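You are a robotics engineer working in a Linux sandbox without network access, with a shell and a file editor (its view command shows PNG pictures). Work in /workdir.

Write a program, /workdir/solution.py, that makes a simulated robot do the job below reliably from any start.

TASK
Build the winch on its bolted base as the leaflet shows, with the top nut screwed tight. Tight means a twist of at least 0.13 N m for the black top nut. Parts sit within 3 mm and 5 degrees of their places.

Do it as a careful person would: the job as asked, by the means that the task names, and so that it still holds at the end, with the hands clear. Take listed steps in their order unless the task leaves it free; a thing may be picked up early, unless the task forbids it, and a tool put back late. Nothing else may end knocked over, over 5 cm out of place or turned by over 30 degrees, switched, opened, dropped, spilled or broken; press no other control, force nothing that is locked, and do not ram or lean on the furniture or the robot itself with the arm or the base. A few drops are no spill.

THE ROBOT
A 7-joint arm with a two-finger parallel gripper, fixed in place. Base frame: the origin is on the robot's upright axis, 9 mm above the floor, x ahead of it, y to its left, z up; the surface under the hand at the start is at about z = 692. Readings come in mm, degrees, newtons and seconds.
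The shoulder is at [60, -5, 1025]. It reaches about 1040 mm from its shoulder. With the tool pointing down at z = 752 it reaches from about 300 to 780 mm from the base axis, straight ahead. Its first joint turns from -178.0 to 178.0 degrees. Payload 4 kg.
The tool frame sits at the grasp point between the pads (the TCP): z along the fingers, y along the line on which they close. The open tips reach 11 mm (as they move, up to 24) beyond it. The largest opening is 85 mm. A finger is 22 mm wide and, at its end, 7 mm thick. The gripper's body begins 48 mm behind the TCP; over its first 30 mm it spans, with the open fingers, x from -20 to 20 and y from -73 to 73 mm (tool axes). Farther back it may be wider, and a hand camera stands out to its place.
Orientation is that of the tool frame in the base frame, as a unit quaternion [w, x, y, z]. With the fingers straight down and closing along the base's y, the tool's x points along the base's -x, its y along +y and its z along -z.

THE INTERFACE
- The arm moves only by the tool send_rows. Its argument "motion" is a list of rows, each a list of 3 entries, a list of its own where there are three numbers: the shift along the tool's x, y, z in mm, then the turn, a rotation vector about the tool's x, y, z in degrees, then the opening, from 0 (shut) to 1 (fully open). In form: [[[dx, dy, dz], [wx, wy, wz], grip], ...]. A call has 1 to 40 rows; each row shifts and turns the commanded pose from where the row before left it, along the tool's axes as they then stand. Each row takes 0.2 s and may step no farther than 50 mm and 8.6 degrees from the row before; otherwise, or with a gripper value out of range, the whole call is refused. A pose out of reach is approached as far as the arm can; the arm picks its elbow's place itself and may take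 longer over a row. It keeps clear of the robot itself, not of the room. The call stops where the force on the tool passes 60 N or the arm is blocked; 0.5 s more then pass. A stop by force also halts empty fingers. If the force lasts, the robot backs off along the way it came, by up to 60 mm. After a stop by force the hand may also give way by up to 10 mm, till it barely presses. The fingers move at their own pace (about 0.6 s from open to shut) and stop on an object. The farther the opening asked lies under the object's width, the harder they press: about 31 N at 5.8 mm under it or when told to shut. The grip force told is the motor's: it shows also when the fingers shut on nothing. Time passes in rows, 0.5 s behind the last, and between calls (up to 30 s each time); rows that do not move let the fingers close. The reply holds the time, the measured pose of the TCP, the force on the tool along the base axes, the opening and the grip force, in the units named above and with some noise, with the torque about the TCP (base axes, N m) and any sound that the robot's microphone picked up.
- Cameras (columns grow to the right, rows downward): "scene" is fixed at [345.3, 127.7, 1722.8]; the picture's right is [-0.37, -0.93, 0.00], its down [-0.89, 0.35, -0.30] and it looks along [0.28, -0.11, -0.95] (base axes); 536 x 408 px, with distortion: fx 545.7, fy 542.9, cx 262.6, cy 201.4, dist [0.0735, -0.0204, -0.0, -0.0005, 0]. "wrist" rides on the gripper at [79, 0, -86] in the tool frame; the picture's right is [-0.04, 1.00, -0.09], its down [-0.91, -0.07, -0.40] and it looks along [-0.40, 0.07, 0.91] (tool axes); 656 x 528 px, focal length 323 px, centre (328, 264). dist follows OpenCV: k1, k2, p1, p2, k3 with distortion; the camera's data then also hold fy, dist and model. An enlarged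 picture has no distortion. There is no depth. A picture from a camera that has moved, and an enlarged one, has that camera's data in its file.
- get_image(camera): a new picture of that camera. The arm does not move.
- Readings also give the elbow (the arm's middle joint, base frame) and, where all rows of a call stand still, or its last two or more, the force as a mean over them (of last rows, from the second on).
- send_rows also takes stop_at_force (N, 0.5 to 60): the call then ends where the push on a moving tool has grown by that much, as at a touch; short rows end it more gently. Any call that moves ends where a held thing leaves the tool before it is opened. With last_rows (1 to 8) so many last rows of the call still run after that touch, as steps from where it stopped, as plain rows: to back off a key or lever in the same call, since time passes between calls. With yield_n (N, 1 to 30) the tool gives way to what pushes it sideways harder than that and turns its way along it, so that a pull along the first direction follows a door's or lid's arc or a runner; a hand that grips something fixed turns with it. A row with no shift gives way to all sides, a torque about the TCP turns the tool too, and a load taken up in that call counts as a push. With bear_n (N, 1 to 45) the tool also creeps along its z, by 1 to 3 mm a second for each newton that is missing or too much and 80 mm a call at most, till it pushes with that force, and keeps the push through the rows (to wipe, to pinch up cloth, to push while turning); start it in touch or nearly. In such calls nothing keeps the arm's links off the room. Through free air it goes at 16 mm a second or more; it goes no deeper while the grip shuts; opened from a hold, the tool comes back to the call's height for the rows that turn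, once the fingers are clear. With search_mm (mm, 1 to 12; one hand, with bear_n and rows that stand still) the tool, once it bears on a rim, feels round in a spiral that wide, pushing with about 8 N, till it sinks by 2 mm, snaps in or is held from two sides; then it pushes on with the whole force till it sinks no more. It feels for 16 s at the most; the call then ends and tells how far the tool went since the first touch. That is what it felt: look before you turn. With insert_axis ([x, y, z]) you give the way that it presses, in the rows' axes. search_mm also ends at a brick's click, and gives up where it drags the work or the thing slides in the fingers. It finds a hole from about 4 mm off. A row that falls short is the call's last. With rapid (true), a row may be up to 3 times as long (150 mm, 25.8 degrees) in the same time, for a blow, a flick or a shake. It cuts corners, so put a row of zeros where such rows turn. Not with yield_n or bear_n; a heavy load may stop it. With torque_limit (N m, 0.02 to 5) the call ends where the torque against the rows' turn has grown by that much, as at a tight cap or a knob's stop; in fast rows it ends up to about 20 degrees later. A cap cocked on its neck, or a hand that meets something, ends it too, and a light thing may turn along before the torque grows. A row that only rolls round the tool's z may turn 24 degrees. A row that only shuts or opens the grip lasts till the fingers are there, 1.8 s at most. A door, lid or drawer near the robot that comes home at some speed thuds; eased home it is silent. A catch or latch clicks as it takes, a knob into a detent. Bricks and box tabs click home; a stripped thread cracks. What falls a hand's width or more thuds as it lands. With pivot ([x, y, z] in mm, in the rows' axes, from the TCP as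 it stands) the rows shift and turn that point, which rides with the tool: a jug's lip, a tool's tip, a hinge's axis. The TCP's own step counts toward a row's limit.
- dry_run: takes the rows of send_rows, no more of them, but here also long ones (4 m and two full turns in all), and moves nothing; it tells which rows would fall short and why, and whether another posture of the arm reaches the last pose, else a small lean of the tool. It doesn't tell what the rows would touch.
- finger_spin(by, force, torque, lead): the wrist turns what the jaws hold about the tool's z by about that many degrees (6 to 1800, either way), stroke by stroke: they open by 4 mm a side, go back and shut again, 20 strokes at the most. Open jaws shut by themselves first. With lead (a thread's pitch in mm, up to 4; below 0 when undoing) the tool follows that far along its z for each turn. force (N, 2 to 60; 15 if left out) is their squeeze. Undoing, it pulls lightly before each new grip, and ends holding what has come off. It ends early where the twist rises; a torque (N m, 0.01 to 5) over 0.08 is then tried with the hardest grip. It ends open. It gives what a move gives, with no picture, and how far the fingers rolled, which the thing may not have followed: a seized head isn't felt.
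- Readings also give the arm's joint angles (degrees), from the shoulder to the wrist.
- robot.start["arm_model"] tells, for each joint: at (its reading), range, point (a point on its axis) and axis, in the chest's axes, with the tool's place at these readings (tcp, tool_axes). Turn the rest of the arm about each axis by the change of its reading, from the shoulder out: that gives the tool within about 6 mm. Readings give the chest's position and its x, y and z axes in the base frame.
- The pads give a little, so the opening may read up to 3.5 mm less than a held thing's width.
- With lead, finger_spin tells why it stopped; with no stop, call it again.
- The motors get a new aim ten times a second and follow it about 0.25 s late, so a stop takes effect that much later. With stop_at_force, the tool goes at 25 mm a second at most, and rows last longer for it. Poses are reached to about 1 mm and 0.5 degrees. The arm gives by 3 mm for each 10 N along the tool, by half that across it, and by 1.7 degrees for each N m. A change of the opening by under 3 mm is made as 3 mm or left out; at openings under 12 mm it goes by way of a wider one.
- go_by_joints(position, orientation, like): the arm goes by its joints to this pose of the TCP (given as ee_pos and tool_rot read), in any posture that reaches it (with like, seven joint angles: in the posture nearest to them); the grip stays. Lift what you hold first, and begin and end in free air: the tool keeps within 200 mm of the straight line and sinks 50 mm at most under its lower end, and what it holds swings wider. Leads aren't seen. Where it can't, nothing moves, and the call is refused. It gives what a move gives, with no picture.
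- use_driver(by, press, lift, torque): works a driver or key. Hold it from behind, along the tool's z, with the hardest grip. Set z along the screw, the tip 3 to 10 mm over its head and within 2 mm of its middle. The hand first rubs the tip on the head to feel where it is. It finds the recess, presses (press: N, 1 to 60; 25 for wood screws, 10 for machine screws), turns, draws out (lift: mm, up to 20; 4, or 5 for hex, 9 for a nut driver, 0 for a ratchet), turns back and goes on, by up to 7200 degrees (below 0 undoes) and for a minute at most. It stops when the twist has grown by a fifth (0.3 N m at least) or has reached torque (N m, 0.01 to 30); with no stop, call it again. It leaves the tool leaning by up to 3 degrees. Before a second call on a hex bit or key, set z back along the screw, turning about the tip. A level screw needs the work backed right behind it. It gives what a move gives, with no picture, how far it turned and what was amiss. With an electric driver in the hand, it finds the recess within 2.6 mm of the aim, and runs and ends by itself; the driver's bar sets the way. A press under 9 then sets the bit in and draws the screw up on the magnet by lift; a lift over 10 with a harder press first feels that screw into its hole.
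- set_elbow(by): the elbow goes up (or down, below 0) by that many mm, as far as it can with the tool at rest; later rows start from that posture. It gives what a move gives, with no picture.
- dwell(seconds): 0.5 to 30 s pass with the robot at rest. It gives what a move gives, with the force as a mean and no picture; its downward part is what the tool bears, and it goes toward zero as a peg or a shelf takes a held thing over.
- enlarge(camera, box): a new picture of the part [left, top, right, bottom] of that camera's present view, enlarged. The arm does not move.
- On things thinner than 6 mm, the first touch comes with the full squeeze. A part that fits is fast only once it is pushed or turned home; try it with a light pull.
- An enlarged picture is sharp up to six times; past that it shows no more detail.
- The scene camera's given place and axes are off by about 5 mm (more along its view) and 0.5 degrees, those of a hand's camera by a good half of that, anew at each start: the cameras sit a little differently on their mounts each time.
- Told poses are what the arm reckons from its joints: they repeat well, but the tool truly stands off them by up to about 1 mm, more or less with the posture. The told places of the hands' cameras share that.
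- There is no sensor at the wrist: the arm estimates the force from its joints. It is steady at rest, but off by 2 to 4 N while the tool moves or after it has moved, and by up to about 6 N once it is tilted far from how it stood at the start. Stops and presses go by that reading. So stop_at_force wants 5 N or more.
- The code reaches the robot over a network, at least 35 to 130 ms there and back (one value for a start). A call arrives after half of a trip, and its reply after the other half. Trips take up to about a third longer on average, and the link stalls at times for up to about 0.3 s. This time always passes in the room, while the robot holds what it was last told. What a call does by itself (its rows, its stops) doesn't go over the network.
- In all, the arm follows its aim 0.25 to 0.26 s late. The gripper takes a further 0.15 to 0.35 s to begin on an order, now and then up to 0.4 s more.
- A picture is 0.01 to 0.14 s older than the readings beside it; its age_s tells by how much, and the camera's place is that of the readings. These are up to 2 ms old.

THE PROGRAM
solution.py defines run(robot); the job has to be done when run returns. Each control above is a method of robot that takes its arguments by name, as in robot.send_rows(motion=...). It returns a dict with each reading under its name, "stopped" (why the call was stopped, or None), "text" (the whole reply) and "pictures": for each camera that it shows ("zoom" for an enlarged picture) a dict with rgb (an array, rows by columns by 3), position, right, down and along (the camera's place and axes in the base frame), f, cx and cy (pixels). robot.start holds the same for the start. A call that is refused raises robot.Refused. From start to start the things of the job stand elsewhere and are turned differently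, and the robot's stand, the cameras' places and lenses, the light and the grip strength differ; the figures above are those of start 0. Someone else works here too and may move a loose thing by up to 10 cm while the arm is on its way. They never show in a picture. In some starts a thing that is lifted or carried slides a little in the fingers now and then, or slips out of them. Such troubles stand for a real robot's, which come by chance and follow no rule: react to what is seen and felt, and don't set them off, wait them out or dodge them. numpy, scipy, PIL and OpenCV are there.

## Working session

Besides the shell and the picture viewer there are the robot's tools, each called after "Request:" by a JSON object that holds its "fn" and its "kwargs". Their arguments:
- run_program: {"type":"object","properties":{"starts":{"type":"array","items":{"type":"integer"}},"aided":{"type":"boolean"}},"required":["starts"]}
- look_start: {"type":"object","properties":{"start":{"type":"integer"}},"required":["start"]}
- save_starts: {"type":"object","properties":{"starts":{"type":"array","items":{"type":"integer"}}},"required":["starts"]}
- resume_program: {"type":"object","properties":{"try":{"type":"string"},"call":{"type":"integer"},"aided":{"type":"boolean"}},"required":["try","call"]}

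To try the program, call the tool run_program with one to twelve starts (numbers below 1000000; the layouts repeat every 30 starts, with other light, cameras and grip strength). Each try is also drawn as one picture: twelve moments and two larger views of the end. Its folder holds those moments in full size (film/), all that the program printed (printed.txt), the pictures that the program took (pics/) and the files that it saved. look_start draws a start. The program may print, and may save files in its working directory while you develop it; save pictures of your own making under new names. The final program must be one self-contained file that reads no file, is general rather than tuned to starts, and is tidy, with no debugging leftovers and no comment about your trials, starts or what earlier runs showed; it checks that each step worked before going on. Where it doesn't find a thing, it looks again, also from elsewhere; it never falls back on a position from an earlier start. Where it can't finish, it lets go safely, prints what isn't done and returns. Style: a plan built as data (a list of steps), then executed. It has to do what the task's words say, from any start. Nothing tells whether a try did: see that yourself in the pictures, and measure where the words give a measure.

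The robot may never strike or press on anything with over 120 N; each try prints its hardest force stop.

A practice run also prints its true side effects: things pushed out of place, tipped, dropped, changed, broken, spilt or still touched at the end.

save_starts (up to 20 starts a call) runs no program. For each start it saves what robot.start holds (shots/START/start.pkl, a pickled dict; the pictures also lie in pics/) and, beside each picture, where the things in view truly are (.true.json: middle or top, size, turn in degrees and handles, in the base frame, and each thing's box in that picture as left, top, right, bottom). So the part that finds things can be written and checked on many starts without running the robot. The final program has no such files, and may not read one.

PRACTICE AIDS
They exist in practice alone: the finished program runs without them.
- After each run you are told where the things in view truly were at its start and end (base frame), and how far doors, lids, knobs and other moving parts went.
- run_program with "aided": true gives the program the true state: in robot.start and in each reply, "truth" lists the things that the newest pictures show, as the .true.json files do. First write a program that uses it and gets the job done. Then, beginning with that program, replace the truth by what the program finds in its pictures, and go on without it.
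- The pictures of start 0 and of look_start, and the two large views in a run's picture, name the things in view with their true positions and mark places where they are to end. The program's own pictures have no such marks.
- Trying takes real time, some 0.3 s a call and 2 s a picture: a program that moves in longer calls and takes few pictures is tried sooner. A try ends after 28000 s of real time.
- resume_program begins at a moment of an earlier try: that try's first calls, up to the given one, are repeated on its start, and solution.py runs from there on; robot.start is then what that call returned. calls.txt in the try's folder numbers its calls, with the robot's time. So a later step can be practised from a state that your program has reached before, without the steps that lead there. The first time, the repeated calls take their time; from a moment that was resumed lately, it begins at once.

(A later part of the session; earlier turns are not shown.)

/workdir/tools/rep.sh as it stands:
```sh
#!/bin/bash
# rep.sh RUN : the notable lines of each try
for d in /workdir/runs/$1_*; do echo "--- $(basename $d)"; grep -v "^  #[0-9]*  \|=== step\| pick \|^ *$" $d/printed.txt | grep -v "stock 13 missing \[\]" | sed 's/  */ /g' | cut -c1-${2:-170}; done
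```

```bash
cd /workdir && cat src/dev_topple.py && cat src/parts/70_steps.py
```

```text
# dev only: a short plan in which parts are first laid down toppled or upside down, to exercise the righting
def _topple(self, kind, lean):
    b = self.bench
    if self.attempt: return
    part = self.locate(kind)
    if kind in (FEEDER, LOWER_JAW, UPPER_JAW):
        self.park(part); part = self.locate(kind)
    rng = np.random.default_rng()
    for _ in range(30):
        poses = parking_poses(b, part, turn([0, -lean, 0])); k = rng.integers(24); poses = [p.shifted(UP * 6 * (lean > 95)) for p in poses[k:k + 2]]
        hold = plan_pick(b, part, poses, (50, -50))
        if hold: break
    else:
        dbg('CANNOT TOPPLE', kind.name); return
    self.pick(part, hold)
    self.let_go(self.set_down(poses, poses[0].p[2] + 5).gap if lean < 95 else 85); b.stale = True
    dbg('TOPPLED', kind.name)
_by = {s.arguments[0].name: s for s in PLAN[::-1] if s.arguments}
_all = [s.arguments[0] for s in PLAN if s.arguments]
_init = Fitter.__init__
Fitter.__init__ = lambda self, robot, kinds: _init(self, robot, _all)
PLAN = [PLAN[0],
        Step('topple bearing', _topple, (BEARING, 90)), Step('topple nut', _topple, (NUT, 90)), Step('topple spindle', _topple, (SPINDLE, 85)),
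        Step('topple feeder', _topple, (FEEDER, 105)), Step('topple jaw', _topple, (LOWER_JAW, 105)),
        Step('jaw', Fitter.mount, (LOWER_JAW, (0, 0, 32.2))), Step('bearing', Fitter.mount, (BEARING, (0, 0, 46))), Step('bearing', Fitter.mount, (BEARING, (0, 0, 61.2))),
        Step('spacer', Fitter.mount, (SPACER, (0, 0, 76.4))), Step('feeder', Fitter.mount, (FEEDER, (0, 0, 85.6))), _by[NUT.name], _by[SPINDLE.name], PLAN[-1]]
ATTEMPTS = 3
def run(robot):
    fitter = Fitter(robot, [])
    for number, step in enumerate(PLAN):
        for fitter.attempt in range(ATTEMPTS):
            checkpoint(fitter, number)
            try:
                step.action(fitter, *step.arguments)
                break
            except (Trouble, robot.Refused) as trouble:
                print(f"{step.title}: {trouble}")
                fitter.withdraw()


# ---------------------------------------------------------------- the steps

SQUEEZE = 9.0  # how far under a part's width the fingers are told to shut
THREAD_PITCH, NUT_SEAT = 1.5, 110.0
TIGHT_TORQUE = 0.5  # N m; well over what is asked, since the joints' friction shows in the reading
LONGEST_THREAD = 1900.0  # degrees; past them the pads are slipping on a seated nut, and half the torque will do


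class Fitter:
    """Does the steps of the plan. Each step raises Trouble unless it has seen or felt that it worked."""

    def __init__(self, robot, kinds):
        self.bench = Bench(robot, kinds)
        self.arm = self.bench.arm
        self.attempt = 0
        self.lay = None  # the axes that the held part had on the table

    def prepare(self):
        """Finds everything roughly, calibrates the camera, and then finds everything again more exactly."""
        bench = self.bench
        views = bench.find_base()
        for calibrated in (False, True):
            if calibrated:
                bench.calibrate()
                dbg("base", bench.base.pose.p.round(1), bench.base.scale.round(3), "yaw %.1f" % bench.base.pose.yaw)  #DBG
            bench.leaflet, bench.loose = find_leaflet(views, bench.base), []
            bench.take_stock(views)
        views.clear()
        if bench.missing():
            bench.survey()

    def locate(self, kind):
        """A loose part of this kind, freshly measured; the table is looked over again if need be."""
        bench = self.bench
        for _ in range(2):
            surveyed = bench.stale or all(part.kind is not kind for part in bench.loose)
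            if surveyed:
                bench.survey()
            part = next((bench.inspect(part) for part in bench.loose if part.kind is kind), None)
            bench.stale = part is None or bench.stale and not surveyed
            if not bench.stale:
                return part
        raise Trouble(f"the {kind.name} can't be found")

    def has_hold_of(self, part):
        return self.arm.gap > part.width - 0.6 * SQUEEZE

    def check_grip(self):
        held = self.bench.held
        if not self.has_hold_of(held):
            self.bench.held, self.bench.stale = None, True
            raise Trouble(f"the {held.kind.name} isn't in the fingers")

    def measure_held(self):
        """Looks how the part sits in the fingers. Returns how far it is from where it was thought to be."""
        bench, arm = self.bench, self.arm
        self.check_grip()
        expected = bench.held.at(arm.tool @ bench.held.pose)
        seen = fit_held(expected, bench.close_look(expected.outline, 10))
        if seen is None:
            raise Trouble(f"the {expected.kind.name} can't be made out in the fingers")
        dbg("  held", ((seen.pose.p - expected.pose.p) @ turn([0, 0, arm.tool.yaw])).round(1), turn_vector(seen.pose.R @ expected.pose.R.T).round(1))  #DBG
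        bench.held = expected.at(arm.tool.inverse() @ seen.pose)
        return length(seen.outline - expected.outline).max()

    def pick(self, part, hold):
        bench, arm = self.bench, self.arm
        dbg("pick", part.kind.name, "cost %.1f tilt %.0f twist %.0f spare %.0f" % (hold.cost, np.degrees(np.arcsin(hold.tool.R[2, 0])), twist(hold.tool), hold.gap - part.width))  #DBG
        rise = way_out(hold.tool) * 22
        arm.set_gap(hold.gap)
        bench.travel(hold.tool.shifted(rise + UP * 6))
        arm.sink_to(hold.tool.shifted(rise))
        views, others = [bench.close_look(part.outline)], bench.neighbours(part)
        seen = fit(part, views, slack((2, 2, 0)), others)
        dbg("  before", (seen.pose.p - part.pose.p).round(2), "support %.2f" % support(seen, views, others, play=0.5))  #DBG
        if views_of(seen, views, others) and support(seen, views, others, play=0.5) < 0.3:
            raise Trouble(f"the {part.kind.name} has moved")
        if arm.move(hold.tool.shifted(seen.pose.p - part.pose.p), 4, stop_at_force=9):
            if arm.tool.p[2] > hold.tool.p[2] + 2:
                raise Trouble(f"the fingers met something at the {part.kind.name}")
        arm.set_gap(part.width - SQUEEZE)
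        bench.loose.remove(part)
        bench.held, self.lay = part.at(centred(arm.tool.inverse() @ seen.pose)), part.pose.R
        self.check_grip()
        arm.move(arm.tool.shifted(UP * 20), 5)
        self.check_grip()

    def lower(self, goal):
        """Lowers the held part till it rests. Returns whether the tool has come down to the goal."""
        for _ in range(5):
            before = self.arm.tool.p[2]
            stopped = self.arm.move(goal.shifted(-1.5 * UP), 3, stop_at_force=10)
            dbg("  lower", (self.arm.tool.p - goal.p).round(1), self.arm.force, "gap %.1f" % (self.arm.gap - self.bench.held.width), (stopped or "")[:40])  #DBG
            self.check_grip()
            if self.arm.tool.p[2] < goal.p[2] + 1.5 or self.arm.tool.p[2] > before - 0.7 or not stopped:
                break
        return self.arm.tool.p[2] < goal.p[2] + 5

    def set_down(self, targets, mouth):
        """Brings the held part to one of the targets, straight down from above the height mouth. Returns the hold."""
        bench, arm = self.bench, self.arm
        for aside in ((0, 0, 0), (0, 0, 0), (0, 0, 0), (1.3, 0, 0), (-1.3, 0, 0), (0, 1.3, 0), (0, -1.3, 0)):
            hold = plan_setting(bench, bench.held, targets)
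            if hold is None:
                raise Trouble(f"there is no room to set the {bench.held.kind.name} down as it is held")
            target = bench.held.at(hold.tool @ bench.held.pose)
            rise = UP * (max(mouth - target.pose.p[2], 0) + 11)
            bench.travel(bench.in_plain_view(hold.tool.shifted(rise)))
            if self.measure_held() < 3:
                goal = target.pose @ bench.held.pose.inverse()
                goal = goal.shifted(turn([0, 0, goal.yaw]) @ aside)
                arm.sink_to(goal.shifted(rise - 6 * UP))
                if self.lower(goal):
                    return hold
                arm.move(goal.shifted(rise), 5)
        raise Trouble(f"the {bench.held.kind.name} doesn't go down")

    def let_go(self, gap):
        part, self.bench.held = self.bench.held.at(self.arm.tool @ self.bench.held.pose), None
        self.arm.set_gap(gap)
        self.arm.move(self.arm.tool.shifted(way_out(self.arm.tool) * 24), 8)
        return part

    def put_aside(self):
        """Sets the held part on a free spot of the table: upright, else tipping that way, else as it lay before."""
        bench = self.bench
        for axes in (None, righted(bench.held), self.lay):
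            poses = parking_poses(bench, bench.held, axes)
            if plan_setting(bench, bench.held, poses):
                break
        part = self.let_go(self.set_down(poses, poses[0].p[2] + 5).gap)
        dbg("parked lean %.0f low %.1f" % (part.pose.lean, part.bounds[0][2] - bench.table))  #DBG
        if axes is None:
            bench.loose.insert(0, part)
        else:
            bench.stale = True

    def park(self, part):
        """Moves a loose part to a free spot of the table."""
        dbg("park", part.kind.name)  #DBG
        bench = self.bench
        seen = bench.inspect(part)
        hold = seen and plan_pick(bench, seen, parking_poses(bench, seen), whim=self.attempt)
        if seen and not hold and seen.pose.lean > 50:
            hold = plan_righting(bench, seen, self.attempt)
        if not hold:
            bench.stale = True
            raise Trouble(f"the {part.kind.name} is in the way and can't be moved")
        self.pick(seen, hold)
        self.put_aside()

    def take(self, kind, targets, tilts):
        """Picks up a part so that it can be set at one of the targets, and first makes room for that."""
        bench = self.bench
        for _ in range(5):
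            part = self.locate(kind)
            in_the_way = lying_on(bench, part) + [other for other in lying_on_base(bench) if other is not part]
            hold = None if in_the_way else plan_pick(bench, part, targets, tilts, self.attempt)
            if hold:
                return self.pick(part, hold)
            self.park(in_the_way[0] if in_the_way else what_to_move(bench, part, targets, tilts))
        raise Trouble(f"there is no way to take the {kind.name}")

    def check_seat(self, seat, mouth, least_support=0.45):
        """Whether a part is seen on its seat. One that hangs above the seat is noted as loose."""
        bench = self.bench
        views, others = bench.look_at(seat, mouth), bench.neighbours(seat)
        part = fit_on_guide(seat, mouth, views, others, least_support)
        if part is None:
            return False
        off = seat.pose.inverse() @ part.pose
        dbg("  seat", off.p.round(1), "lean %.1f yaw %.1f" % (off.lean, off.yaw))  #DBG
        if length(off.p) < SEAT_PLAY and off.lean < 4 and (seat.kind is not FEEDER or abs(off.yaw) < 3):
            bench.fitted.append(seat)
            return True
        bench.loose.insert(0, part)
        return False

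    def mount(self, kind, place, guide_top=POST_TOP):
        """Slides a part down the post or a pin onto its seat; the nut is started on its thread."""
        base = self.bench.base
        seat, mouth = Thing(kind, Pose(base.place(place), base.pose.R), base.scale), base.place(UP * guide_top)[2]
        if self.attempt and kind in self.bench.missing() and self.check_seat(seat, mouth, 0.65):
            return
        targets = [seat.pose] if kind is FEEDER else [upright(seat.pose.p, yaw) for yaw in range(0, 360, 15)]
        self.take(kind, targets, (0,) if kind is NUT else tuple(TILTS))
        hold = self.set_down(targets, mouth)
        if kind is NUT:
            self.arm.move(self.arm.tool.shifted(-1.5 * UP))
            self.screw(seat, 7.5, TIGHT_TORQUE)
        self.let_go(hold.gap)
        if not self.check_seat(seat, mouth):
            raise Trouble(f"the {kind.name} isn't on its seat")

    def screw(self, nut, step, torque):
        """Turns the gripped nut as far as the hand can. Returns the angle, and whether the torque has ended the turn."""
        bench, arm = self.bench, self.arm
        start, axis = arm.tool, bench.base.pose.p
        lead = -UP * THREAD_PITCH * bench.base.scale[2] / 360
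        poses = [upright(axis + lead * angle, -angle) @ start.shifted(-axis) for angle in np.arange(1, 39) * step]
        poses = list(takewhile(partial(has_room_to_turn, bench, nut), poses))
        stopped = arm.follow(poses, torque_limit=torque) or ""
        dbg("  screw %.0f" % (twist(start) - twist(arm.tool)), "z %.1f" % (arm.tool.p[2] - bench.table), arm.force, stopped[:40])  #DBG
        return twist(start) - twist(arm.tool), "torque" in stopped

    def tighten(self):
        """Screws the nut down stroke by stroke, till the torque twice ends a stroke with no turning between."""
        bench, arm = self.bench, self.arm
        nut, seat = bench.fitted[-1], bench.base.place(UP * NUT_SEAT)[2]
        snug, turned = False, 0.0
        for _ in range(40):
            arm.set_gap(nut.width + 12)
            start = stroke_start(bench, nut)
            bench.travel(start.shifted(UP * 6))
            arm.sink_to(start)
            arm.set_gap(nut.width - SQUEEZE)
            if not self.has_hold_of(nut):
                raise Trouble("the nut isn't in the fingers")
            angle, tight = self.screw(nut, 2.5 if snug else 5.2, TIGHT_TORQUE / (1 + (turned > LONGEST_THREAD)))
            turned += angle
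            sunk = nut.pose.p[2] - THREAD_PITCH * nut.scale[2] * angle / 360
            nut = bench.fitted[-1] = nut.at(nut.pose.at_height(max(sunk, seat)))
            if snug and tight and angle < 25:
                break
            snug = tight
        else:
            raise Trouble("the nut doesn't get tight")
        arm.set_gap(nut.width + 14)
        bench.fitted.pop()
        if not self.check_seat(nut.at(nut.pose.at_height(seat)), seat + 8):
            bench.fitted.append(nut)
            bench.loose = [part for part in bench.loose if part.kind is not NUT]
            raise Trouble("the nut is tight before it is down")

    def withdraw(self):
        """Leaves the hand empty and well above the work; a held part is set down first."""
        bench, arm = self.bench, self.arm
        try:
            if bench.held:
                self.check_grip()
                self.put_aside()
        except (Trouble, bench.robot.Refused):
            if bench.held:
                arm.move(arm.tool.at_height(bench.table), 4, stop_at_force=8)
                self.let_go(bench.held.width + 14)
            bench.stale = True
        arm.set_gap(max(arm.opening, arm.gap + 6))
        bench.rise()


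# ---------------------------------------------------------------- the plan

Step = namedtuple("Step", "title action arguments", defaults=((),))

PLAN = [
    Step("find the base and the parts", Fitter.prepare),
    Step("put a gear on the left pin", Fitter.mount, (GEAR, (-PIN_OFFSET, 0, DISC_TOP), PIN_TOP)),
    Step("put a gear on the right pin", Fitter.mount, (GEAR, (PIN_OFFSET, 0, DISC_TOP), PIN_TOP)),
    Step("put on the thrust washer", Fitter.mount, (WASHER, (0, 0, 32.2))),
    Step("put on the lower bearing", Fitter.mount, (BEARING, (0, 0, 35.5))),
    Step("put on the spacer", Fitter.mount, (SPACER, (0, 0, 50.6))),
    Step("put on the upper bearing", Fitter.mount, (BEARING, (0, 0, 59.9))),
    Step("put on the drum", Fitter.mount, (DRUM, (0, 0, 20.5))),
    Step("put on the lower jaw", Fitter.mount, (LOWER_JAW, (0, 0, 77.1))),
    Step("put on the stripper ring", Fitter.mount, (RED_RING, (0, 0, 80.4))),
    Step("put on the upper jaw", Fitter.mount, (UPPER_JAW, (0, 0, 90.6))),
    Step("put on the feeder arm", Fitter.mount, (FEEDER, (0, 0, 102))),
    Step("start the top nut", Fitter.mount, (NUT, (0, 0, 115))),
    Step("screw the top nut tight", Fitter.tighten),
    Step("put in the spindle", Fitter.mount, (SPINDLE, (0, 0, 57.5))),
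    Step("take the hand clear", Fitter.withdraw),
]
ATTEMPTS = 6


def run(robot):
    fitter = Fitter(robot, [step.arguments[0] for step in PLAN if step.action is Fitter.mount])
    for number, step in enumerate(PLAN):
        for fitter.attempt in range(ATTEMPTS):
            checkpoint(fitter, number)  #DBG
            try:
                step.action(fitter, *step.arguments)
                break
            except (Trouble, robot.Refused) as trouble:
                print(f"{step.title}: {trouble}")
                fitter.withdraw()
        else:
            print("Not done:", "; ".join(left.title for left in PLAN[number:]))
            return
    print("The winch is built and its top nut is tight.")
```

```bash
cd /workdir && tools/rep.sh 019 200 | grep -v "^ held\|^ lower\|^ before" | head -220
```

```text
--- 019_start1
 #60 base [-3.000e-01 -5.056e+02 6.991e+02] [0.879 0.879 0.974] yaw 175.2
 #65 CANNOT TOPPLE roller bearing
 #70 CANNOT TOPPLE black top nut
 #76 unwind [-114.0, 37.1, 7.3, 92.4, -12.6, 33.3, 18.1] there is no clear way
 #79 unwound [-133.1, 78.2, -8.2, 29.9, -36.2, 95.9, -60.7]
topple spindle: there is no room to set the winch spindle down as it is held
 #85 unwind [-133.2, 78.5, -8.0, 31.0, -36.4, 94.6, -60.1] there is no clear way
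 #88 unwound [-126.0, 73.5, 5.7, 43.3, 33.2, 96.0, 47.5]
 #94 parked lean 0 low 0.1
 #96 unwind [-126.7, 63.4, 5.8, 37.6, 34.9, 108.1, 58.2] there is no clear way
 #96 unwound [-126.7, 63.4, 5.8, 37.6, 34.9, 108.1, 58.2]
topple feeder: the hand didn't arrive: there is no clear way
 #97 unwind [-126.7, 63.4, 5.8, 37.6, 34.9, 108.1, 58.2] there is no clear way
 #97 unwound [-126.7, 63.4, 5.8, 37.6, 34.9, 108.1, 58.2]
topple jaw: the hand didn't arrive: there is no clear way
 #98 unwind [-126.7, 63.4, 5.8, 37.6, 34.9, 108.1, 58.2] there is no clear way
 #98 unwound [-126.7, 63.4, 5.8, 37.6, 34.9, 108.1, 58.2]
jaw: the hand didn't arrive: there is no clear way
 #99 unwind [-126.7, 63.4, 5.8, 37.6, 34.9, 108.1, 58.2] there is no clear way
 #99 unwound [-126.7, 63.4, 5.8, 37.6, 34.9, 108.1, 58.2]
jaw: the hand didn't arrive: there is no clear way
 #100 unwind [-126.7, 63.4, 5.8, 37.6, 34.9, 108.1, 58.2] there is no clear way
 #100 unwound [-126.7, 63.4, 5.8, 37.6, 34.9, 108.1, 58.2]
jaw: the hand didn't arrive: there is no clear way
 #107 unwind [-47.3, 11.0, 11.3, 140.6, 27.5, 14.7, -56.4] there is no clear way
 #110 unwound [-153.3, 56.4, -43.5, 135.3, 15.6, 0.3, 79.1]
bearing: the roller bearing isn't on its seat
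 #192 stock 11 missing ['roller bearing']
 #223 stock 11 missing ['roller bearing']
 #256 stock 11 missing ['roller bearing']
 #287 stock 11 missing ['roller bearing']
bearing: the roller bearing can't be found
 #326 stock 11 missing ['roller bearing']
 #357 stock 11 missing ['roller bearing']
 #389 stock 11 missing ['roller bearing']
 #420 stock 11 missing ['roller bearing']
bearing: the roller bearing can't be found
 #459 stock 11 missing ['roller bearing']
 #490 stock 11 missing ['roller bearing']
 #522 stock 11 missing ['roller bearing']
 #553 stock 11 missing ['roller bearing']
bearing: the roller bearing can't be found
 #587 stock 11 missing ['roller bearing']
 #618 stock 12 missing []
spacer: the blue spacer isn't on its seat
 #680 stock 10 missing ['blue spacer', 'roller bearing']
 #711 stock 10 missing ['blue spacer', 'roller bearing']
 #743 stock 10 missing ['blue spacer', 'roller bearing']
 #774 stock 10 missing ['blue spacer', 'roller bearing']
spacer: the blue spacer can't be found
 #812 stock 10 missing ['blue spacer', 'roller bearing']
 #843 stock 10 missing ['blue spacer', 'roller bearing']
 #875 stock 10 missing ['blue spacer', 'roller bearing']
 #906 stock 10 missing ['blue spacer', 'roller bearing']
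spacer: the blue spacer can't be found
 #940 stock 10 missing ['blue spacer', 'roller bearing']
 #971 stock 10 missing ['blue spacer', 'roller bearing']
feeder: the feeder arm isn't on its seat
 #1035 stock 9 missing ['blue spacer', 'roller bearing', 'feeder arm']
 #1067 stock 9 missing ['blue spacer', 'roller bearing', 'feeder arm']
 #1099 stock 9 missing ['blue spacer', 'roller bearing', 'feeder arm']
 #1130 stock 9 missing ['blue spacer', 'roller bearing', 'feeder arm']
feeder: the feeder arm can't be found
 #1168 stock 9 missing ['blue spacer', 'roller bearing', 'feeder arm']
 #1199 stock 9 missing ['blue spacer', 'roller bearing', 'feeder arm']
 #1231 stock 9 missing ['blue spacer', 'roller bearing', 'feeder arm']
 #1262 stock 9 missing ['blue spacer', 'roller bearing', 'feeder arm']
feeder: the feeder arm can't be found
 #1296 stock 9 missing ['blue spacer', 'roller bearing', 'feeder arm']
 #1327 stock 9 missing ['blue spacer', 'roller bearing', 'feeder arm']
real 1779 s, cpu 797 s 
--- 019_start4
 #59 base [602.4 134.1 700.5] [0.964 0.964 0.962] yaw -76.4
 #64 CANNOT TOPPLE roller bearing
 #69 CANNOT TOPPLE black top nut
topple spindle: there is no room to set the winch spindle down as it is held
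 #90 parked lean 0 low 0.2
 #97 park feeder arm
 #117 parked lean 18 low 0.2
 #122 CANNOT TOPPLE feeder arm
 #127 moved ['brass gear']
 #164 moved ['feeder arm']
 #164 park black lower jaw
 #169 moved ['brass gear']
 #184 parked lean 0 low 0.0
 #221 CANNOT TOPPLE black lower jaw
 #285 unwind [37.6, 41.1, 34.0, 134.1, -156.1, 45.6, 148.2] None
 #287 REFUSED go_by_joints it found no way there; nothing moved
 #288 unwound [-22.1, 50.9, -50.7, 131.9, -30.9, -50.7, 50.4]
real 585 s, cpu 102 s 
--- 019_start7
 #58 base [566.4 42.5 744.9] [1.041 1.041 1.106] yaw -88.9
 #63 CANNOT TOPPLE roller bearing
 #68 CANNOT TOPPLE black top nut
topple spindle: there is no room to set the winch spindle down as it is held
 #81 unwind [-26.2, 71.4, 10.5, 36.8, -51.5, 101.3, -54.8] there is no clear way
 #84 unwound [47.8, 62.1, -24.0, 65.5, 38.2, 105.6, 14.3]
 #91 parked lean 0 low 0.2
 #98 park feeder arm
 #112 ['stopped in row 6: the held thing left the tool; the commanded pose is now the measured one']
topple feeder: the feeder arm isn't in the fingers
 #151 park black lower jaw
 #171 parked lean 0 low -0.0
 #176 CANNOT TOPPLE black lower jaw
real 574 s, cpu 129 s 
--- 019_start9
 #61 base [583.1 59.7 659. ] [0.939 0.939 1.059] yaw -96.7
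 #66 CANNOT TOPPLE roller bearing
 #72 CANNOT TOPPLE black top nut
topple spindle: there is no room to set the winch spindle down as it is held
 #85 unwind [7.3, 81.1, 19.5, 33.4, 22.9, 93.5, 56.7] there is no clear way
 #88 unwound [29.3, 73.8, -18.1, 55.2, -2.9, 98.5, -26.0]
 #94 parked lean 0 low 0.2
 #101 park feeder arm
 #121 parked lean 18 low -1.1
 #136 TOPPLED feeder arm
 #174 park black lower jaw
 #194 parked lean 0 low -0.9
 #199 CANNOT TOPPLE black lower jaw
real 598 s, cpu 122 s 
```

```bash
cd /workdir && cat src/parts/60_grasp.py src/parts/50_bench.py
```

```text
# ---------------------------------------------------------------- choosing grips

# The costs of the fingers' tilts against a part's axis, and of how much wider than the part they open.
TILTS = {0: 0.0, 12: 0.3, 25: 0.5, -12: 0.9, 35: 1.2, -25: 1.8, -35: 2.6, 50: 3.0, -50: 4.0}
SPARES = {14: 0.0, 9: 0.5, 5: 2.0}
MOST_TWIST = 145.0

# The hand round a part, with the opening at which it comes or leaves.
Hold = namedtuple("Hold", "cost tool gap")


def grip_at(level, past_axis, tilt, width):
    """The tilted tool with the lowest corner of its pads at this level, and so far past the upright axis."""
    side, axes = np.copysign(1, tilt), pointing_down(0, tilt)
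    return Pose([-side * past_axis, 0, level] - axes @ [-side * PAD_HALF_WIDTH, 0, tip_reach(width)], axes)


def grips(part, tilt):
    """The tool's poses in the part's frame with the pads on its flanks, from the best to the worst."""
    for level in np.linspace(*part.kind.grip[1:], 3) * part.scale[2]:
        flank = part.kind.face[1] * part.scale[2] - level
        past_axis = np.clip(0.3 * flank / np.tan(np.radians(max(abs(tilt), 0.1))), 3.5, PAD_HALF_WIDTH)
        yield grip_at(level, past_axis, tilt, part.width)


def strain(tool):
    """The cost of the arm's posture; infinite where the tool can't get there or be lifted from there."""
    tilt = angle_between(tool.R[:, 2], -UP)
    if abs(twist(tool)) > MOST_TWIST - tilt or tilt > 56 or not all(map(arm_joints, (tool, tool.shifted(UP * 110)))):
        return np.inf
    return (twist(tool) / 85) ** 2 * (1 + tilt / 40)


def cheapest_hold(bench, part, options, but=()):
    """The best of these (cost, tool pose) options once the room for the hand is counted; None if none has room."""
    best = Hold(np.inf, None, None)
    for cost, tool in sorted(options, key=lambda option: option[0]):
        if cost >= best.cost - 0.2:
            break
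        if bench.tightness(tool, part.width, [part, *but]) < np.inf:
            for spare, spare_cost in SPARES.items():
                if cost + spare_cost < best.cost:
                    gap = min(part.width + spare, FULL_GAP)
                    total = cost + spare_cost + bench.tightness(tool, gap, [part, *but])
                    best = Hold(total, tool, gap) if total < best.cost else best
    return best if best.tool else None


def plan_setting(bench, held, targets, but=()):
    """The best hold that has the held part at one of the targets or, for want of room, just above it."""
    tools = [target @ held.pose.inverse() for target in targets]
    for early in (0, 4, 8, 14, 20):
        hold = cheapest_hold(bench, held, [(strain(tool) + 1.5 * early, tool.shifted(UP * early)) for tool in tools], but)
        if hold:
            return hold
    return None


def plan_pick(bench, part, targets, tilts=tuple(TILTS), whim=0.0, but=()):
    """The best hold on a loose part with which it can be set at one of the targets. Whim varies the choice."""
    best = Hold(np.inf, None, None)
    spins = [[upright([0, 0, 0], yaw) for yaw in range(0, 360, 15)]]
    if part.kind is FEEDER:
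        spins = [[upright([0, 0, 0], end + yaw)] for yaw in (0, -15, 15, -28, 28) for end in (0, 180)]
    for tilt in tilts:
        for (depth, grip), (rank, alike) in product(enumerate(grips(part, tilt)), enumerate(spins)):
            cost = TILTS[tilt] + 0.6 * depth + 0.1 * rank
            tools = [part.pose @ spin @ grip for spin in alike]
            strains = [strain(tool) + whim * np.random.random() for tool in tools] if cost < best.cost else [np.inf]
            if cost + min(strains) >= best.cost - 0.2:
                continue
            setting = plan_setting(bench, part.at((alike[0] @ grip).inverse()), targets, [part, *but])
            options = [(cost + setting.cost + more, tool) for more, tool in zip(strains, tools)] if setting else []
            hold = cheapest_hold(bench, part, [option for option in options if option[0] < best.cost], but)
            best = hold if hold and hold.cost < best.cost else best
    return best if best.tool else None


def righted(held):
    """The axes nearest to upright that the hand can give a held part; None if it wouldn't fall upright from there."""
    axes = max((pointing_down(0, tilt) @ held.pose.R for tilt in steps(55, 5)), key=lambda axes: axes[2, 2])
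    tipping = heading([held.kind.face[1] * held.scale[2], held.width])
    return axes if angle_between(axes[:, 2], UP) < tipping - 2 else None


def plan_righting(bench, part, whim):
    """The best hold on a toppled part, if possible one by which it can be tipped upright."""
    level, yaws = max(part.kind.grip[1:]), heading(part.pose.R[:, 2]) + np.array([0, 180])
    if part.kind is FEEDER:
        yaws = part.pose.yaw + 180 + steps(28, 14)
    elif part.kind in (LOWER_JAW, UPPER_JAW):
        level, yaws, part.width = 1.0, steps(180, 15), FLANGE_WIDTH * part.scale[0]
    if part.width > FULL_GAP - 2 or part.kind is DRUM:
        return None
    middle, options = part.place(UP * level), []
    depth = min(7, middle[2] - part.bounds[0][2] - 1.5, middle[2] - bench.table - 1.2)
    for yaw, (tilt, past_axis) in product(yaws, ((0, 11), (25, 5), (-25, 5), (35, 2.5), (-35, 2.5), (50, 0))):
        tool = upright(middle, yaw) @ grip_at(-depth, past_axis, tilt, part.width)
        axes = righted(part.at(tool.inverse() @ part.pose))
        cost = 12 if axes is None else angle_between(axes[:, 2], UP) / 20
        options.append((cost + strain(tool) + whim * np.random.random(), tool))
    return cheapest_hold(bench, part, options)


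def lying_on(bench, part):
    """The loose parts that this one would take along if it were lifted."""
    sweep = np.concatenate([part.outline + UP * rise for rise in range(3, 40, 2)])
    return [other for other in bench.loose if other is not part and other.distance(sweep).min() < -1.6]


def lying_on_base(bench):
    """The loose parts that lie where the winch is to be."""
    return [part for part in bench.loose if length(bench.base.own(part.outline)[:, :2]).min() < 66]


def parking_poses(bench, part, axes=None):
    """Poses of the part on the freest spot of the table that is easily reached, lying as usual or with these axes."""
    places = bench.clutter.inner_table
    room = bench.distance(places + UP * 4, [part], far=110.0)
    stretch = np.abs(length(places[:, :2] - SHOULDER[:2]) - 480).clip(90)
    place = places[(room - 0.08 * length(places - bench.base.pose.p) - 0.4 * stretch).argmax()]
    resting = part.at(Pose([0, 0, 0], attitudes(part.kind, False)[0] if axes is None else axes))
    return [upright(place - UP * resting.bounds[0][2], yaw) @ resting.pose for yaw in range(0, 360, 15)]


def what_to_move(bench, part, targets, tilts):
    """The loose part to put aside where this one can't be taken to the targets as things lie: itself or a neighbour."""
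    def nearness(other):
        return other.distance(np.array([part.top, targets[0].p])).min()

    others = sorted((other for other in bench.loose if other is not part and nearness(other) < 130), key=nearness)
    poses = parking_poses(bench, part)
    if plan_pick(bench, part.at(poses[0]), targets, tilts, but=[part]):
        if plan_pick(bench, part, poses):
            return part
        targets, tilts = poses, tuple(TILTS)
    return next((other for other in others if plan_pick(bench, part, targets, tilts, but=[other])), part)


def has_room_to_turn(bench, nut, tool):
    return abs(twist(tool)) < 105 and arm_joints(tool) and bench.tightness(tool, nut.width + 12, bench.fitted) < np.inf


def stroke_start(bench, nut):
    """The tool's pose on the nut from which it can turn farthest clockwise."""
    tools = [upright(nut.pose.p, azimuth(nut.pose.p) - angle) @ next(grips(nut, 0)) for angle in steps(100, 5)]
    runs, _ = ndimage.label([bool(has_room_to_turn(bench, nut, tool)) for tool in tools])
    if not runs.any():
        raise Trouble("there is no room to turn the nut")
    return tools[np.argmax(runs == np.bincount(runs[runs > 0]).argmax())]


# ---------------------------------------------------------------- the workplace

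# Where the hand looks from at the height of its start: (radius, azimuth against the base's, tilt).
SURVEYS = [[(530, 0, 16), (560, -32, 14), (360, -33, 26), (320, 0, 7), (360, 33, 26), (560, 32, 14)],
           [(550, 14, 16), (600, 43, 10), (325, 22, 13), (325, -22, 13), (600, -43, 10), (550, -14, 16)]]
# Where the hand looks at the post's top from: (twist, tilt, the tool's place along its x and y, height).
CALIBRATION = [(0, 15, -20, 60, 140), (0, 15, -20, -60, 110), (-80, 20, -30, 40, 90), (-80, 0, 0, 0, 35),
               (0, -18, 40, 0, 70), (0, 0, 0, 0, 35), (80, 0, 0, 0, 35), (80, 20, -30, -40, 90), (0, 25, -8, 0, 35)]
TABLE_BELOW_START = (200.0, 430.0)
ROOM = 18.0  # what the hand keeps clear of everything on its ways


class Bench:
    """What is known of the workplace, with the looks that tell it and the ways through it."""

    def __init__(self, robot, kinds):
        self.robot, self.arm = robot, Arm(robot)
        self.mount = Pose([0, 0, 0])
        self.lens = View(robot.start["pictures"]["wrist"], self.mount)
        self.bracket = self.arm.tool.inverse() @ self.lens.told
        self.ceiling = self.arm.tool.p[2]
        self.base = self.holder = self.leaflet = self.clutter = self.palette = None
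        self.surveys = cycle(SURVEYS[::-1])
        self.bare = False  # where the last survey has seen bare table
        self.stale = False  # whether something has been seen to have moved
        self.wanted, self.loose, self.fitted = list(kinds), [], []
        self.held = None  # the part in the hand, with its pose in the tool frame

    def things(self, but=()):
        things = self.base, self.holder, self.leaflet, *self.loose, *self.fitted
        return [thing for thing in things if thing and thing not in but]

    def neighbours(self, part, but=()):
        return [thing for thing in self.things([part, *but]) if thing.distance(part.top) < 120]

    def missing(self):
        kinds = list(self.wanted)
        for part in self.loose + self.fitted:
            kinds.remove(part.kind)
        return kinds

    @property
    def table(self):
        return self.base.pose.p[2]

    def distance(self, points, but=(), far=ROOM):
        """How far each point is from whatever stands on the table, as far as that matters."""
        distance = np.minimum(self.clutter.distance(points), far)
        for thing in self.things(but):
            near = ((points > thing.bounds[0] - far) & (points < thing.bounds[1] + far)).all(1)
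            if near.any():
                distance[near] = np.minimum(distance[near], thing.distance(points[near]))
        return distance

    def is_clear(self, poses):
        points = hand_points(round(self.arm.opening), 9.0)
        if self.held:
            points = np.vstack([points, self.held.outline[::3]])
        return all(self.distance(pose.apply(points)).min() >= ROOM for pose in poses)

    def tightness(self, tool, gap, but=()):
        """How cramped the hand is at this pose: zero with room to spare, and infinite where it may touch."""
        points = hand_points(round(gap))
        need = 0.5 + 0.035 * (points[:, 2].max() - points[:, 2])
        points = tool.apply(points)
        if (points[:, 2] - need).min() < self.table or (self.distance(points, but) < need).any():
            return np.inf
        room = min((self.distance(points + way_out(tool) * rise, but) - need).min() for rise in (4, 20))
        return 0.15 * max(6 - room, 0) ** 2 if room > 0 else np.inf

    def route(self, start, goal):
        """The poses straight up, across where that is first clear, and straight down; None if there is no way."""
        rises = np.array([0, 10, 25, *range(50, 350, 35)])
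        ends = [np.unique(np.minimum(pose.p[2] + rises, self.table + 380)) for pose in (start, goal)]
        for first, last in sorted(product(*ends), key=sum):
            up, over = start.at_height(first), goal.at_height(last)
            poses = way(start, up, 20) + way(up, over) + way(over, goal, 20)
            if all(map(arm_joints, poses[1:])) and self.is_clear([up, over, *way(up, over, 15)]):
                return way(start, up, 20) + [up] + way(up, over) + [over] + way(over, goal, 20)
        return None

    def can_reach(self, pose):
        return self.is_clear([pose]) and self.route(self.arm.tool, pose) is not None

    def go(self, goal):
        poses = self.route(self.arm.tool, goal)
        return self.arm.follow(poses) if poses else NO_WAY

    def travel(self, goal):
        """Goes to the goal; failing that, or with the wrist wound up, once more from a fresh posture high up."""
        stopped = self.go(goal)
        if stopped in (FELL_SHORT, NO_WAY) or not stopped and abs(self.arm.joints[4]) > 115:
            dbg("unwind", self.arm.joints, stopped)  #DBG
            station = self.station(500, azimuth(self.base.pose.p), 18)
            if not self.go(station):
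                self.arm.go_by_joints(station)
            stopped = self.go(goal)
            dbg("unwound", self.arm.joints)  #DBG
        if stopped:
            raise Trouble(f"the hand didn't arrive: {stopped}")
        self.arm.raise_elbow()

    def view(self, picture):
        return View(picture, self.mount, self.arm.tool, self.arm.gap)

    def wide_look(self):
        view = self.view(self.robot.get_image(camera="wrist")["pictures"]["wrist"])
        view.name_colours(self.palette)
        return view

    def enlarged(self, corner, size):
        return self.robot.enlarge(camera="wrist", box=[int(n) for n in (*corner, *corner + size)])["pictures"]["zoom"]

    def sharp_look(self):
        """The whole view at twice the size, joined from four pictures."""
        half = self.lens.size // 2
        pictures = [self.enlarged(half * corner, half) for corner in ((0, 0), (1, 0), (0, 1), (1, 1))]
        a, b, c, d = (picture["rgb"] for picture in pictures)
        view = self.view({**pictures[0], "rgb": joined(joined(a, b, 1), joined(c, d, 1), 0)})
        self.palette = view.name_colours(self.palette)
        return view

    def close_look(self, points, border=8.0):
        """An enlarged picture of these points."""
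        points = (self.arm.tool @ self.bracket @ self.mount).inverse().apply(points)
        low, high = (self.lens.to_pixels(points + [side, side, 0]) for side in (-border, border))
        size = np.rint(self.lens.size * np.clip(((high.max(0) - low.min(0)) / self.lens.size).max(), 1 / 6, 0.9))
        corner = np.rint(np.clip((low.min(0) + high.max(0) - size) / 2, 0, self.lens.size - size))
        return self.view(self.enlarged(corner, size))

    def station(self, radius, direction, tilt):
        return Pose(polar(radius, direction, self.ceiling) + SHOULDER * [1, 1, 0], pointing_down(direction, tilt))

    def look_from(self, stations, direction):
        views = []
        self.arm.set_gap(FULL_GAP)
        for radius, aside, tilt in stations:
            station = self.station(radius, direction + aside, tilt)
            if self.base is None:
                self.arm.move(station)
            elif self.can_reach(station):
                self.travel(station)
            views.append(self.sharp_look())
        return views

    def find_base(self):
        """Looks for the base where the scene camera shows it, then to either side of that."""
        levels = self.ceiling - np.arange(*TABLE_BELOW_START, 4)
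        scene = View(self.robot.start["pictures"]["scene"], Pose([0, 0, 0]))
        scene.name_colours()
        patch, middle = (azimuth(scene.hit(pixel, levels.mean())) for pixel in (scene.widest_wood()[0], scene.centre))
        self.base, self.loose = None, []
        for direction in (patch, middle, middle - 25, middle + 25):
            self.arm.move(self.arm.tool.at_height(self.ceiling + 50))
            self.arm.go_by_joints(self.station(400, direction, 0).shifted(UP * 50))
            self.palette = None
            views = self.look_from(SURVEYS[0], direction)
            base = find_base(views, levels)
            if support(base, views) > 0.5:
                self.base, self.ceiling = base, base.pose.p[2] + 310
                return views
            self.mount.p, self.mount.R = np.zeros(3), np.eye(3)
        raise Trouble("the winch's base isn't in sight")

    def calibrate(self):
        """Measures the base and the camera's mount together, from all round the post."""
        top, views = self.base.place(raised(circle(12, 8), POST_TOP)), []
        for aside, tilt, *place in CALIBRATION:
            yaw = azimuth(top.mean(0)) + aside
            pose = Pose(upright(top.mean(0), yaw).apply(place), pointing_down(yaw, tilt))
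            pose = next(filter(self.can_reach, (pose.shifted(UP * rise) for rise in (0, 10, 50, 90, 130))), None)
            if pose:
                self.travel(pose)
                views.append(self.close_look(top))
                if tilt:
                    views.append(self.close_look(self.base.place(raised(circle(62, 12), DISC_TOP)), 4))
        casting = Thing(CASTING, self.base.pose, self.base.scale)
        casting = best_match([casting], grid(steps(3, 1.5), steps(3, 1.5), steps(9, 1.5)), views, 3)
        casting = fit(casting, views, slack(yaw=3, scale=0.03, mount=1), reaches=(5, 3, 1.5, 0.7, 0.4))
        if len(views) < 8 or support(casting, views, play=0.3) < 0.55:
            raise Trouble("the post can't be measured")
        self.base = Thing(BASE, casting.pose, casting.scale)

    def take_stock(self, views, odd=False):
        """Finds the holder, the parts still wanted and all else in these views."""
        chart = Chart(self.base.pose.p, views, self.bare)
        self.holder = find_holder(chart, self.base) or self.holder
        self.loose = [part for part in self.loose if not is_gone(part, views, self.neighbours(part))]
        self.loose += find_parts(self.missing(), chart, self.base.scale, self.things(), odd)
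        self.clutter, self.bare, self.stale = Clutter(chart, self.things()), chart.table, False
        dbg("stock", len(self.loose), "missing", [kind.name for kind in self.missing()])  #DBG

    def rise(self):
        """Goes straight up, to the height of the surveys or as near to it as the arm reaches."""
        top = self.arm.tool.at_height(max(self.ceiling, self.arm.tool.p[2]))
        self.arm.follow(list(takewhile(arm_joints, way(self.arm.tool, top, 20))))

    def survey(self):
        """Looks over the table anew, and once more from elsewhere if a part stays missing."""
        self.rise()
        for odd in (False, True):
            self.take_stock(self.look_from(next(self.surveys), azimuth(self.base.pose.p)), odd)
            if not self.missing():
                break

    def hidden_share(self, part, eye):
        rays = np.linspace(part.face(2.0), eye, 40)
        return (self.distance(rays.reshape(-1, 3), [part]).reshape(40, -1).min(0) < 0).mean()

    def in_plain_view(self, tool):
        """The pose raised till the least of the held part is hidden from the camera."""
        return min((tool.shifted(UP * rise) for rise in range(0, 90, 15)),
                   key=lambda pose: self.hidden_share(self.held.at(pose @ self.held.pose), pose.apply(self.bracket.p)))

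    def viewpoint(self, part, side):
        """A clear pose from which the camera sees the part from near by, and from this side."""
        best, least = None, np.inf
        slants = [(18, 0), (0, 50), (28, -60), (-12, 120), (34, -130)]
        for rank, ((tilt, outward), height, aside) in enumerate(product(slants, (200, 260, 340), (70, 120, 30))):
            axes = pointing_down(azimuth(part.top), tilt)
            eye = upright(part.top, azimuth(part.top)).apply([outward, side * aside, height])
            pose = Pose(eye - axes @ self.bracket.p, axes)
            if rank < least and arm_joints(pose) and self.is_clear([pose]):
                cost = rank + 100 * self.hidden_share(part, eye)
                best, least = (pose, cost) if cost < least else (best, least)
        return best

    def look_at(self, part, up_to=-np.inf):
        """Enlarged pictures from either side of a part, and of the space above it up to some height."""
        views, points = [], np.vstack([part.outline, part.outline + UP * max(up_to - part.pose.p[2], 0)])
        poses = filter(None, (self.viewpoint(part, side) for side in (-1, 1)))
        for pose in sorted(poses, key=lambda pose: length(pose.p - self.arm.tool.p)):
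            self.travel(pose)
            views.append(self.close_look(points, 12))
        if not views:
            raise Trouble(f"the {part.kind.name} can't be looked at")
        return views

    def check_surroundings(self, part):
        """Notes whether anything in view, this part aside, is no longer where it was."""
        view = self.wide_look()
        gone = [other for other in self.loose if other is not part and is_gone(other, [view], self.things([other]))
                and self.clutter.distance(np.linspace(other.top, view.camera.p, 40)).min() > 10]
        self.stale |= bool(gone) or self.clutter.has_moved(view)
        if self.stale: dbg("moved", [other.kind.name for other in gone])  #DBG

    def inspect(self, part):
        """Measures a loose part anew from near by. Forgets it, and returns None, if it isn't there."""
        views, others = self.look_at(part), self.neighbours(part)
        self.check_surroundings(part)
        self.loose.remove(part)
        part = fit_loose(part, views, others)
        if part:
            self.loose.insert(0, part)
        return part
```

```bash
cd /workdir && cat src/parts/00_head.py src/parts/10_hand.py src/parts/40_arm.py; cat tools/build.sh; cat src/dev.py
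```

```text
"""Builds the sheet winch on its bolted base, in the order of the leaflet.

Lengths are in mm and angles in degrees. The things are found by fitting their shapes to the
edges in pictures of the hand camera, which is first calibrated on the top of the winch's post.
"""
from collections import namedtuple
from contextlib import suppress
from functools import cached_property, lru_cache, partial
from itertools import cycle, product, takewhile

import cv2
import numpy as np
from scipy import ndimage
from scipy.spatial.transform import Rotation


class Trouble(Exception):
    """A step didn't work; it may be tried again."""


# ---------------------------------------------------------------- geometry

UP = np.array([0.0, 0.0, 1.0])


def turn(vector):
    return Rotation.from_rotvec(vector, degrees=True).as_matrix()


def turn_vector(matrix):
    return Rotation.from_matrix(matrix).as_rotvec(degrees=True)


def wrap(angle):
    return (angle + 180.0) % 360.0 - 180.0


def heading(vector):
    return float(np.degrees(np.arctan2(vector[1], vector[0])))


def polar(radius, angle, z=0.0):
    return np.array([radius * np.cos(np.radians(angle)), radius * np.sin(np.radians(angle)), z])


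def length(vectors):
    return np.linalg.norm(vectors, axis=-1)


def unit(vectors):
    return vectors / np.maximum(length(vectors), 1e-9)[..., None]


def angle_between(a, b):
    return float(np.degrees(np.arccos(np.clip(unit(a) @ unit(b), -1, 1))))


def swing(a, b):
    """The smallest turn that takes direction a to direction b."""
    return turn(unit(np.cross(a, b)) * angle_between(a, b))


def steps(reach, step):
    """Evenly spaced values from -reach to reach, with zero among them."""
    count = int(np.ceil(reach / step))
    return np.arange(-count, count + 1) * float(step)


def grid(*axes):
    return np.stack(np.meshgrid(*axes, indexing="ij"), -1).reshape(-1, len(axes))


def pointing_down(yaw, tilt=0.0):
    """Tool axes with the camera's side toward yaw and the fingers tipped that way by tilt."""
    return turn([0, 0, yaw]) @ np.diag([1.0, -1.0, -1.0]) @ turn([0, tilt, 0])


class Pose:
    """A place p and axes R."""

    def __init__(self, p, R=None):
        self.p = np.array(p, float)
        self.R = np.eye(3) if R is None else np.array(R, float)

    def __matmul__(self, other):
        return Pose(self.apply(other.p), self.R @ other.R)

    def apply(self, points):
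        return np.asarray(points) @ self.R.T + self.p

    def inverse(self):
        return Pose(-self.R.T @ self.p, self.R.T)

    def shifted(self, by):
        return Pose(self.p + by, self.R)

    def at_height(self, z):
        return Pose([self.p[0], self.p[1], z], self.R)

    @property
    def yaw(self):
        return heading(self.R[:, 0])

    @property
    def lean(self):
        return angle_between(self.R[:, 2], UP)


# ---------------------------------------------------------------- the robot's own shape

FULL_GAP = 85.0
PAD_HALF_WIDTH = 11.0
SHOULDER = np.array([60.0, 0.0, 1025.0])
UPPER_ARM, FOREARM, WRIST_TO_TCP = 420.8, 314.4, 309.5


def tip_reach(gap):
    """How far the finger tips stand beyond the TCP at this opening."""
    return 24.3 - 57.15 + np.sqrt(57.15 ** 2 - (gap / 2 - 5.2) ** 2)


def wedge(near, far):
    """The corners of a block between two rectangles, each given as (x0, x1, y0, y1, z)."""
    return np.array([[[[x, y, face[4]] for y in face[2:4]] for x in face[:2]] for face in (near, far)], float)


def finger_blocks(gap):
    half, tip = gap / 2, tip_reach(gap)
    knuckle = (-15, 15, half - 2, half + 32, tip - 47)
    link = (-20, 20, half * 0.75 - 2, half + 34, tip - 57)
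    finger = [wedge((-11, 11, half, half + 7.5, tip), (-11, 11, half, half + 7.5, tip - 38)),
              wedge((-8, 8, half + 7, half + 13, tip - 5.5), (-8, 8, half + 7, half + 14, tip - 38)),
              wedge((-15, 15, half, half + 16, tip - 38), knuckle),
              wedge(knuckle, link),
              wedge(link, (-20, 20, 6, 72, -85))]
    palm = wedge((-15, 15, -24, 24, -48), (-15, 15, -42, 42, -85))
    return finger + [block * [1, -1, 1] for block in finger] + [palm]


BODY_BLOCKS = [wedge((-15, 15, -72, 72, -85), (-15, 15, -72, 72, -100)),
               wedge((-38, 38, -38, 38, -100), (-44, 44, -44, 44, -310)),
               wedge((-53, -28, -18, 18, -85), (-53, -28, -18, 18, -122)),
               wedge((64, 104, -22, 22, -78), (38, 106, -22, 22, -120)),
               wedge((30, 82, -46, 46, -143), (30, 82, -46, 46, -168))]


def block_points(block, spacing):
    """Points all over the faces of a block."""
    ramps = []
    for axis in range(3):
        t = np.linspace(0, 1, int(length(np.diff(block, axis=axis)).max() / spacing) + 2)
        ramps.append(np.stack([1 - t, t], 1))
    points = np.einsum("ai,bj,ck,ijkx->abcx", *ramps, block)
    outside = np.ones(points.shape[:3], bool)
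    outside[1:-1, 1:-1, 1:-1] = False
    return points[outside]


@lru_cache(maxsize=None)
def hand_points(gap, spacing=3.0):
    """Points on the hand at this opening, in the tool frame; they lie closest on the finger tips."""
    fingers = [block_points(b, spacing * (1 if b[..., 2].max() > 0 else 2.3)) for b in finger_blocks(gap)]
    return np.concatenate(fingers + [block_points(b, 10 + spacing) for b in BODY_BLOCKS])


def arm_joints(tool):
    """The places of elbow and wrist with the elbow up, or None where the tool is out of reach."""
    wrist = tool.apply([0, 0, -WRIST_TO_TCP])
    span = length(wrist - SHOULDER)
    if not 265 < span < 722 or length(wrist[:2] - SHOULDER[:2]) < 200:
        return None
    along = unit(wrist - SHOULDER)
    run_out = (UPPER_ARM ** 2 - FOREARM ** 2 + span ** 2) / (2 * span)
    elbow = SHOULDER + along * run_out + unit(UP - along * along[2]) * np.sqrt(UPPER_ARM ** 2 - run_out ** 2)
    return (elbow, wrist) if angle_between(wrist - elbow, tool.R[:, 2]) < 110 else None


def azimuth(point):
    return heading(point[:2] - SHOULDER[:2])


def twist(tool):
    """The tool's yaw against the arm's direction; the last joint is mid-range at zero."""
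    return wrap(tool.yaw - azimuth(tool.p))


def way_out(tool):
    """The direction nearest to straight up in which the fingers slide clear of what is between them."""
    return unit(UP - tool.R[:, 1] * tool.R[2, 1])


def way(start, end, step=40.0):
    """Poses from start to end that go round the shoulder and keep the last joint in its range."""
    sweep = wrap(azimuth(end.p) - azimuth(start.p))
    spin = sweep + twist(end) - twist(start)
    first, last = (turn([0, 0, -pose.yaw]) @ pose.R for pose in (start, end))
    tip = turn_vector(first.T @ last)
    radii = [length(pose.p[:2] - SHOULDER[:2]) for pose in (start, end)]
    rise = end.p[2] - start.p[2]
    distance = length([np.radians(sweep) * max(radii), radii[1] - radii[0], rise])
    count = max(1, int(np.ceil(max(distance / step, (abs(spin) + length(tip)) / 7.5))))
    poses = []
    for t in np.arange(1, count + 1) / count:
        place = polar(radii[0] + t * (radii[1] - radii[0]), azimuth(start.p) + t * sweep, start.p[2] + t * rise)
        axes = turn([0, 0, start.yaw + t * spin]) @ first @ turn(t * tip)
        poses.append(Pose(place + SHOULDER * [1, 1, 0], axes))
    return poses



# ---------------------------------------------------------------- the arm

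FELL_SHORT, NO_WAY = "the arm fell short", "there is no clear way"


class Arm:
    """Moves the tool to poses of the base frame and keeps the newest readings."""

    def __init__(self, robot):
        self.robot = robot
        self.read(robot.start)
        self.opening = min(self.gap, FULL_GAP)

    def read(self, reply):
        w, x, y, z = reply["tool_rot"]
        self.tool = Pose(reply["ee_pos"], Rotation.from_quat([x, y, z, w]).as_matrix())
        self.gap, self.elbow, self.joints = reply["finger_gap"], reply["elbow"], reply["joint angles"]
        self.force = np.array(reply["contact_force"])  #DBG
        return reply.get("stopped")

    def row(self, step):
        return [step.p.tolist(), turn_vector(step.R).tolist(), self.opening / FULL_GAP]

    def follow(self, poses, **options):
        """Goes through the poses, one row each, and comes to rest. Returns why the move was stopped, if it was."""
        for first in range(0, len(poses), 38):
            leg = [self.tool, *poses[first:first + 38]]
            leg += leg[-1:] * 2
            rows = [self.row(before.inverse() @ after) for before, after in zip(leg, leg[1:])]
            stopped = self.read(self.robot.send_rows(motion=rows, **options))
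            miss = leg[-1].inverse() @ self.tool
            if stopped or length(miss.p) > 8 or length(turn_vector(miss.R)) > 3:
                return stopped or FELL_SHORT
        return None

    def move(self, goal, step=40.0, **options):
        return self.follow(way(self.tool, goal, step), **options)

    def sink_to(self, goal, **options):
        """Comes down to the pose in two short legs, so that the joints' friction is taken up in that direction."""
        return self.move(goal.shifted(UP * 2.5), 4, **options) or self.move(goal, 4, **options)

    def raise_elbow(self):
        joints = arm_joints(self.tool)
        if joints and length(joints[0] - self.elbow) > 60:
            self.read(self.robot.set_elbow(by=200))

    def go_by_joints(self, goal):
        """Goes to the pose in the posture with the elbow up and the wrist unwound, if the arm finds a way."""
        x, y, z, w = Rotation.from_matrix(goal.R).as_quat().tolist()
        like = [azimuth(goal.p), 35, 0, 85, 0, 50, -twist(goal)]
        with suppress(self.robot.Refused):
            self.read(self.robot.go_by_joints(position=goal.p.tolist(), orientation=[w, x, y, z], like=like))

    def set_gap(self, gap):
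        self.opening = float(np.clip(gap, 0, FULL_GAP))
        self.read(self.robot.send_rows(motion=[self.row(Pose([0, 0, 0]))]))
#!/bin/bash
# build.sh [extra.py ...] : src/main.py = parts; solution.py = main + extras + recorder.  build.sh final : solution.py = parts without lines marked #DBG
cd /workdir; (cat src/parts/*.py; echo; echo "dbg = lambda *a: None") > src/main.py
if [ "$1" = final ]; then cat src/parts/*.py | grep -v '#DBG' > solution.py; elif [ "$1" != main ]; then cat src/main.py "$@" src/dev.py > solution.py; fi
python3 -m py_compile solution.py src/main.py


_real_run = run
def checkpoint(fitter, number):
    import pickle
    b = fitter.bench
    th = lambda t: t and (t.kind.name, t.pose.p, t.pose.R, t.scale)
    dbg('=== step', number, PLAN[number].title, 'attempt', fitter.attempt)
    globals()['FITTER'] = fitter
def run(robot):
    import pickle, time
    log = []
    def strip(r):
        return {k: ({c: {a: b for a, b in p.items() if a != 'rgb'} for c, p in v.items()} if k == 'pictures' else v) for k, v in r.items()}
    class Rec:
        start = robot.start
        Refused = robot.Refused
        def __getattr__(self, name):
            def call(**kw):
                try:
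                    r = getattr(robot, name)(**kw)
                except robot.Refused as e:
                    log.append((name, kw, str(e))); print('  #%d REFUSED' % (len(log) - 1), name, str(e)[:150]); raise
                log.append((name, kw, strip(r)))
                if name in ('enlarge', 'get_image') and 'FITTER' in globals():
                    b = FITTER.bench; th = lambda t: t and (t.kind.name, t.pose.p, t.pose.R, t.scale)
                    log[-1][2]['bench'] = dict(mount=(b.mount.p, b.mount.R), base=th(b.base), holder=th(b.holder), leaflet=th(b.leaflet), held=th(b.held), loose=list(map(th, b.loose)), fitted=list(map(th, b.fitted)))
                    import sys; log[-1][2]['by'] = [sys._getframe(i).f_code.co_name for i in range(1, 6)]
                odd = [l for l in r['text'].split('\n') if any(w in l for w in ('sound', 'thud', 'crack', 'reach', 'left'))]
                if odd and name != 'set_elbow': print('  #%d' % (len(log) - 1), odd)
                return r
            return call
    log.append(('start', {}, strip(robot.start)))
    globals()['dbg'] = lambda *a: print('  #%d' % (len(log) - 1), *a)
    t0 = time.time()
    try:
        _real_run(Rec())
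    finally:
        pickle.dump(log, open('log.pkl', 'wb'))
        print(' ' * 2500)
        print('real %.0f s, cpu %.0f s' % (time.time() - t0, time.process_time()), globals().get('SUMMARY', ''))
```

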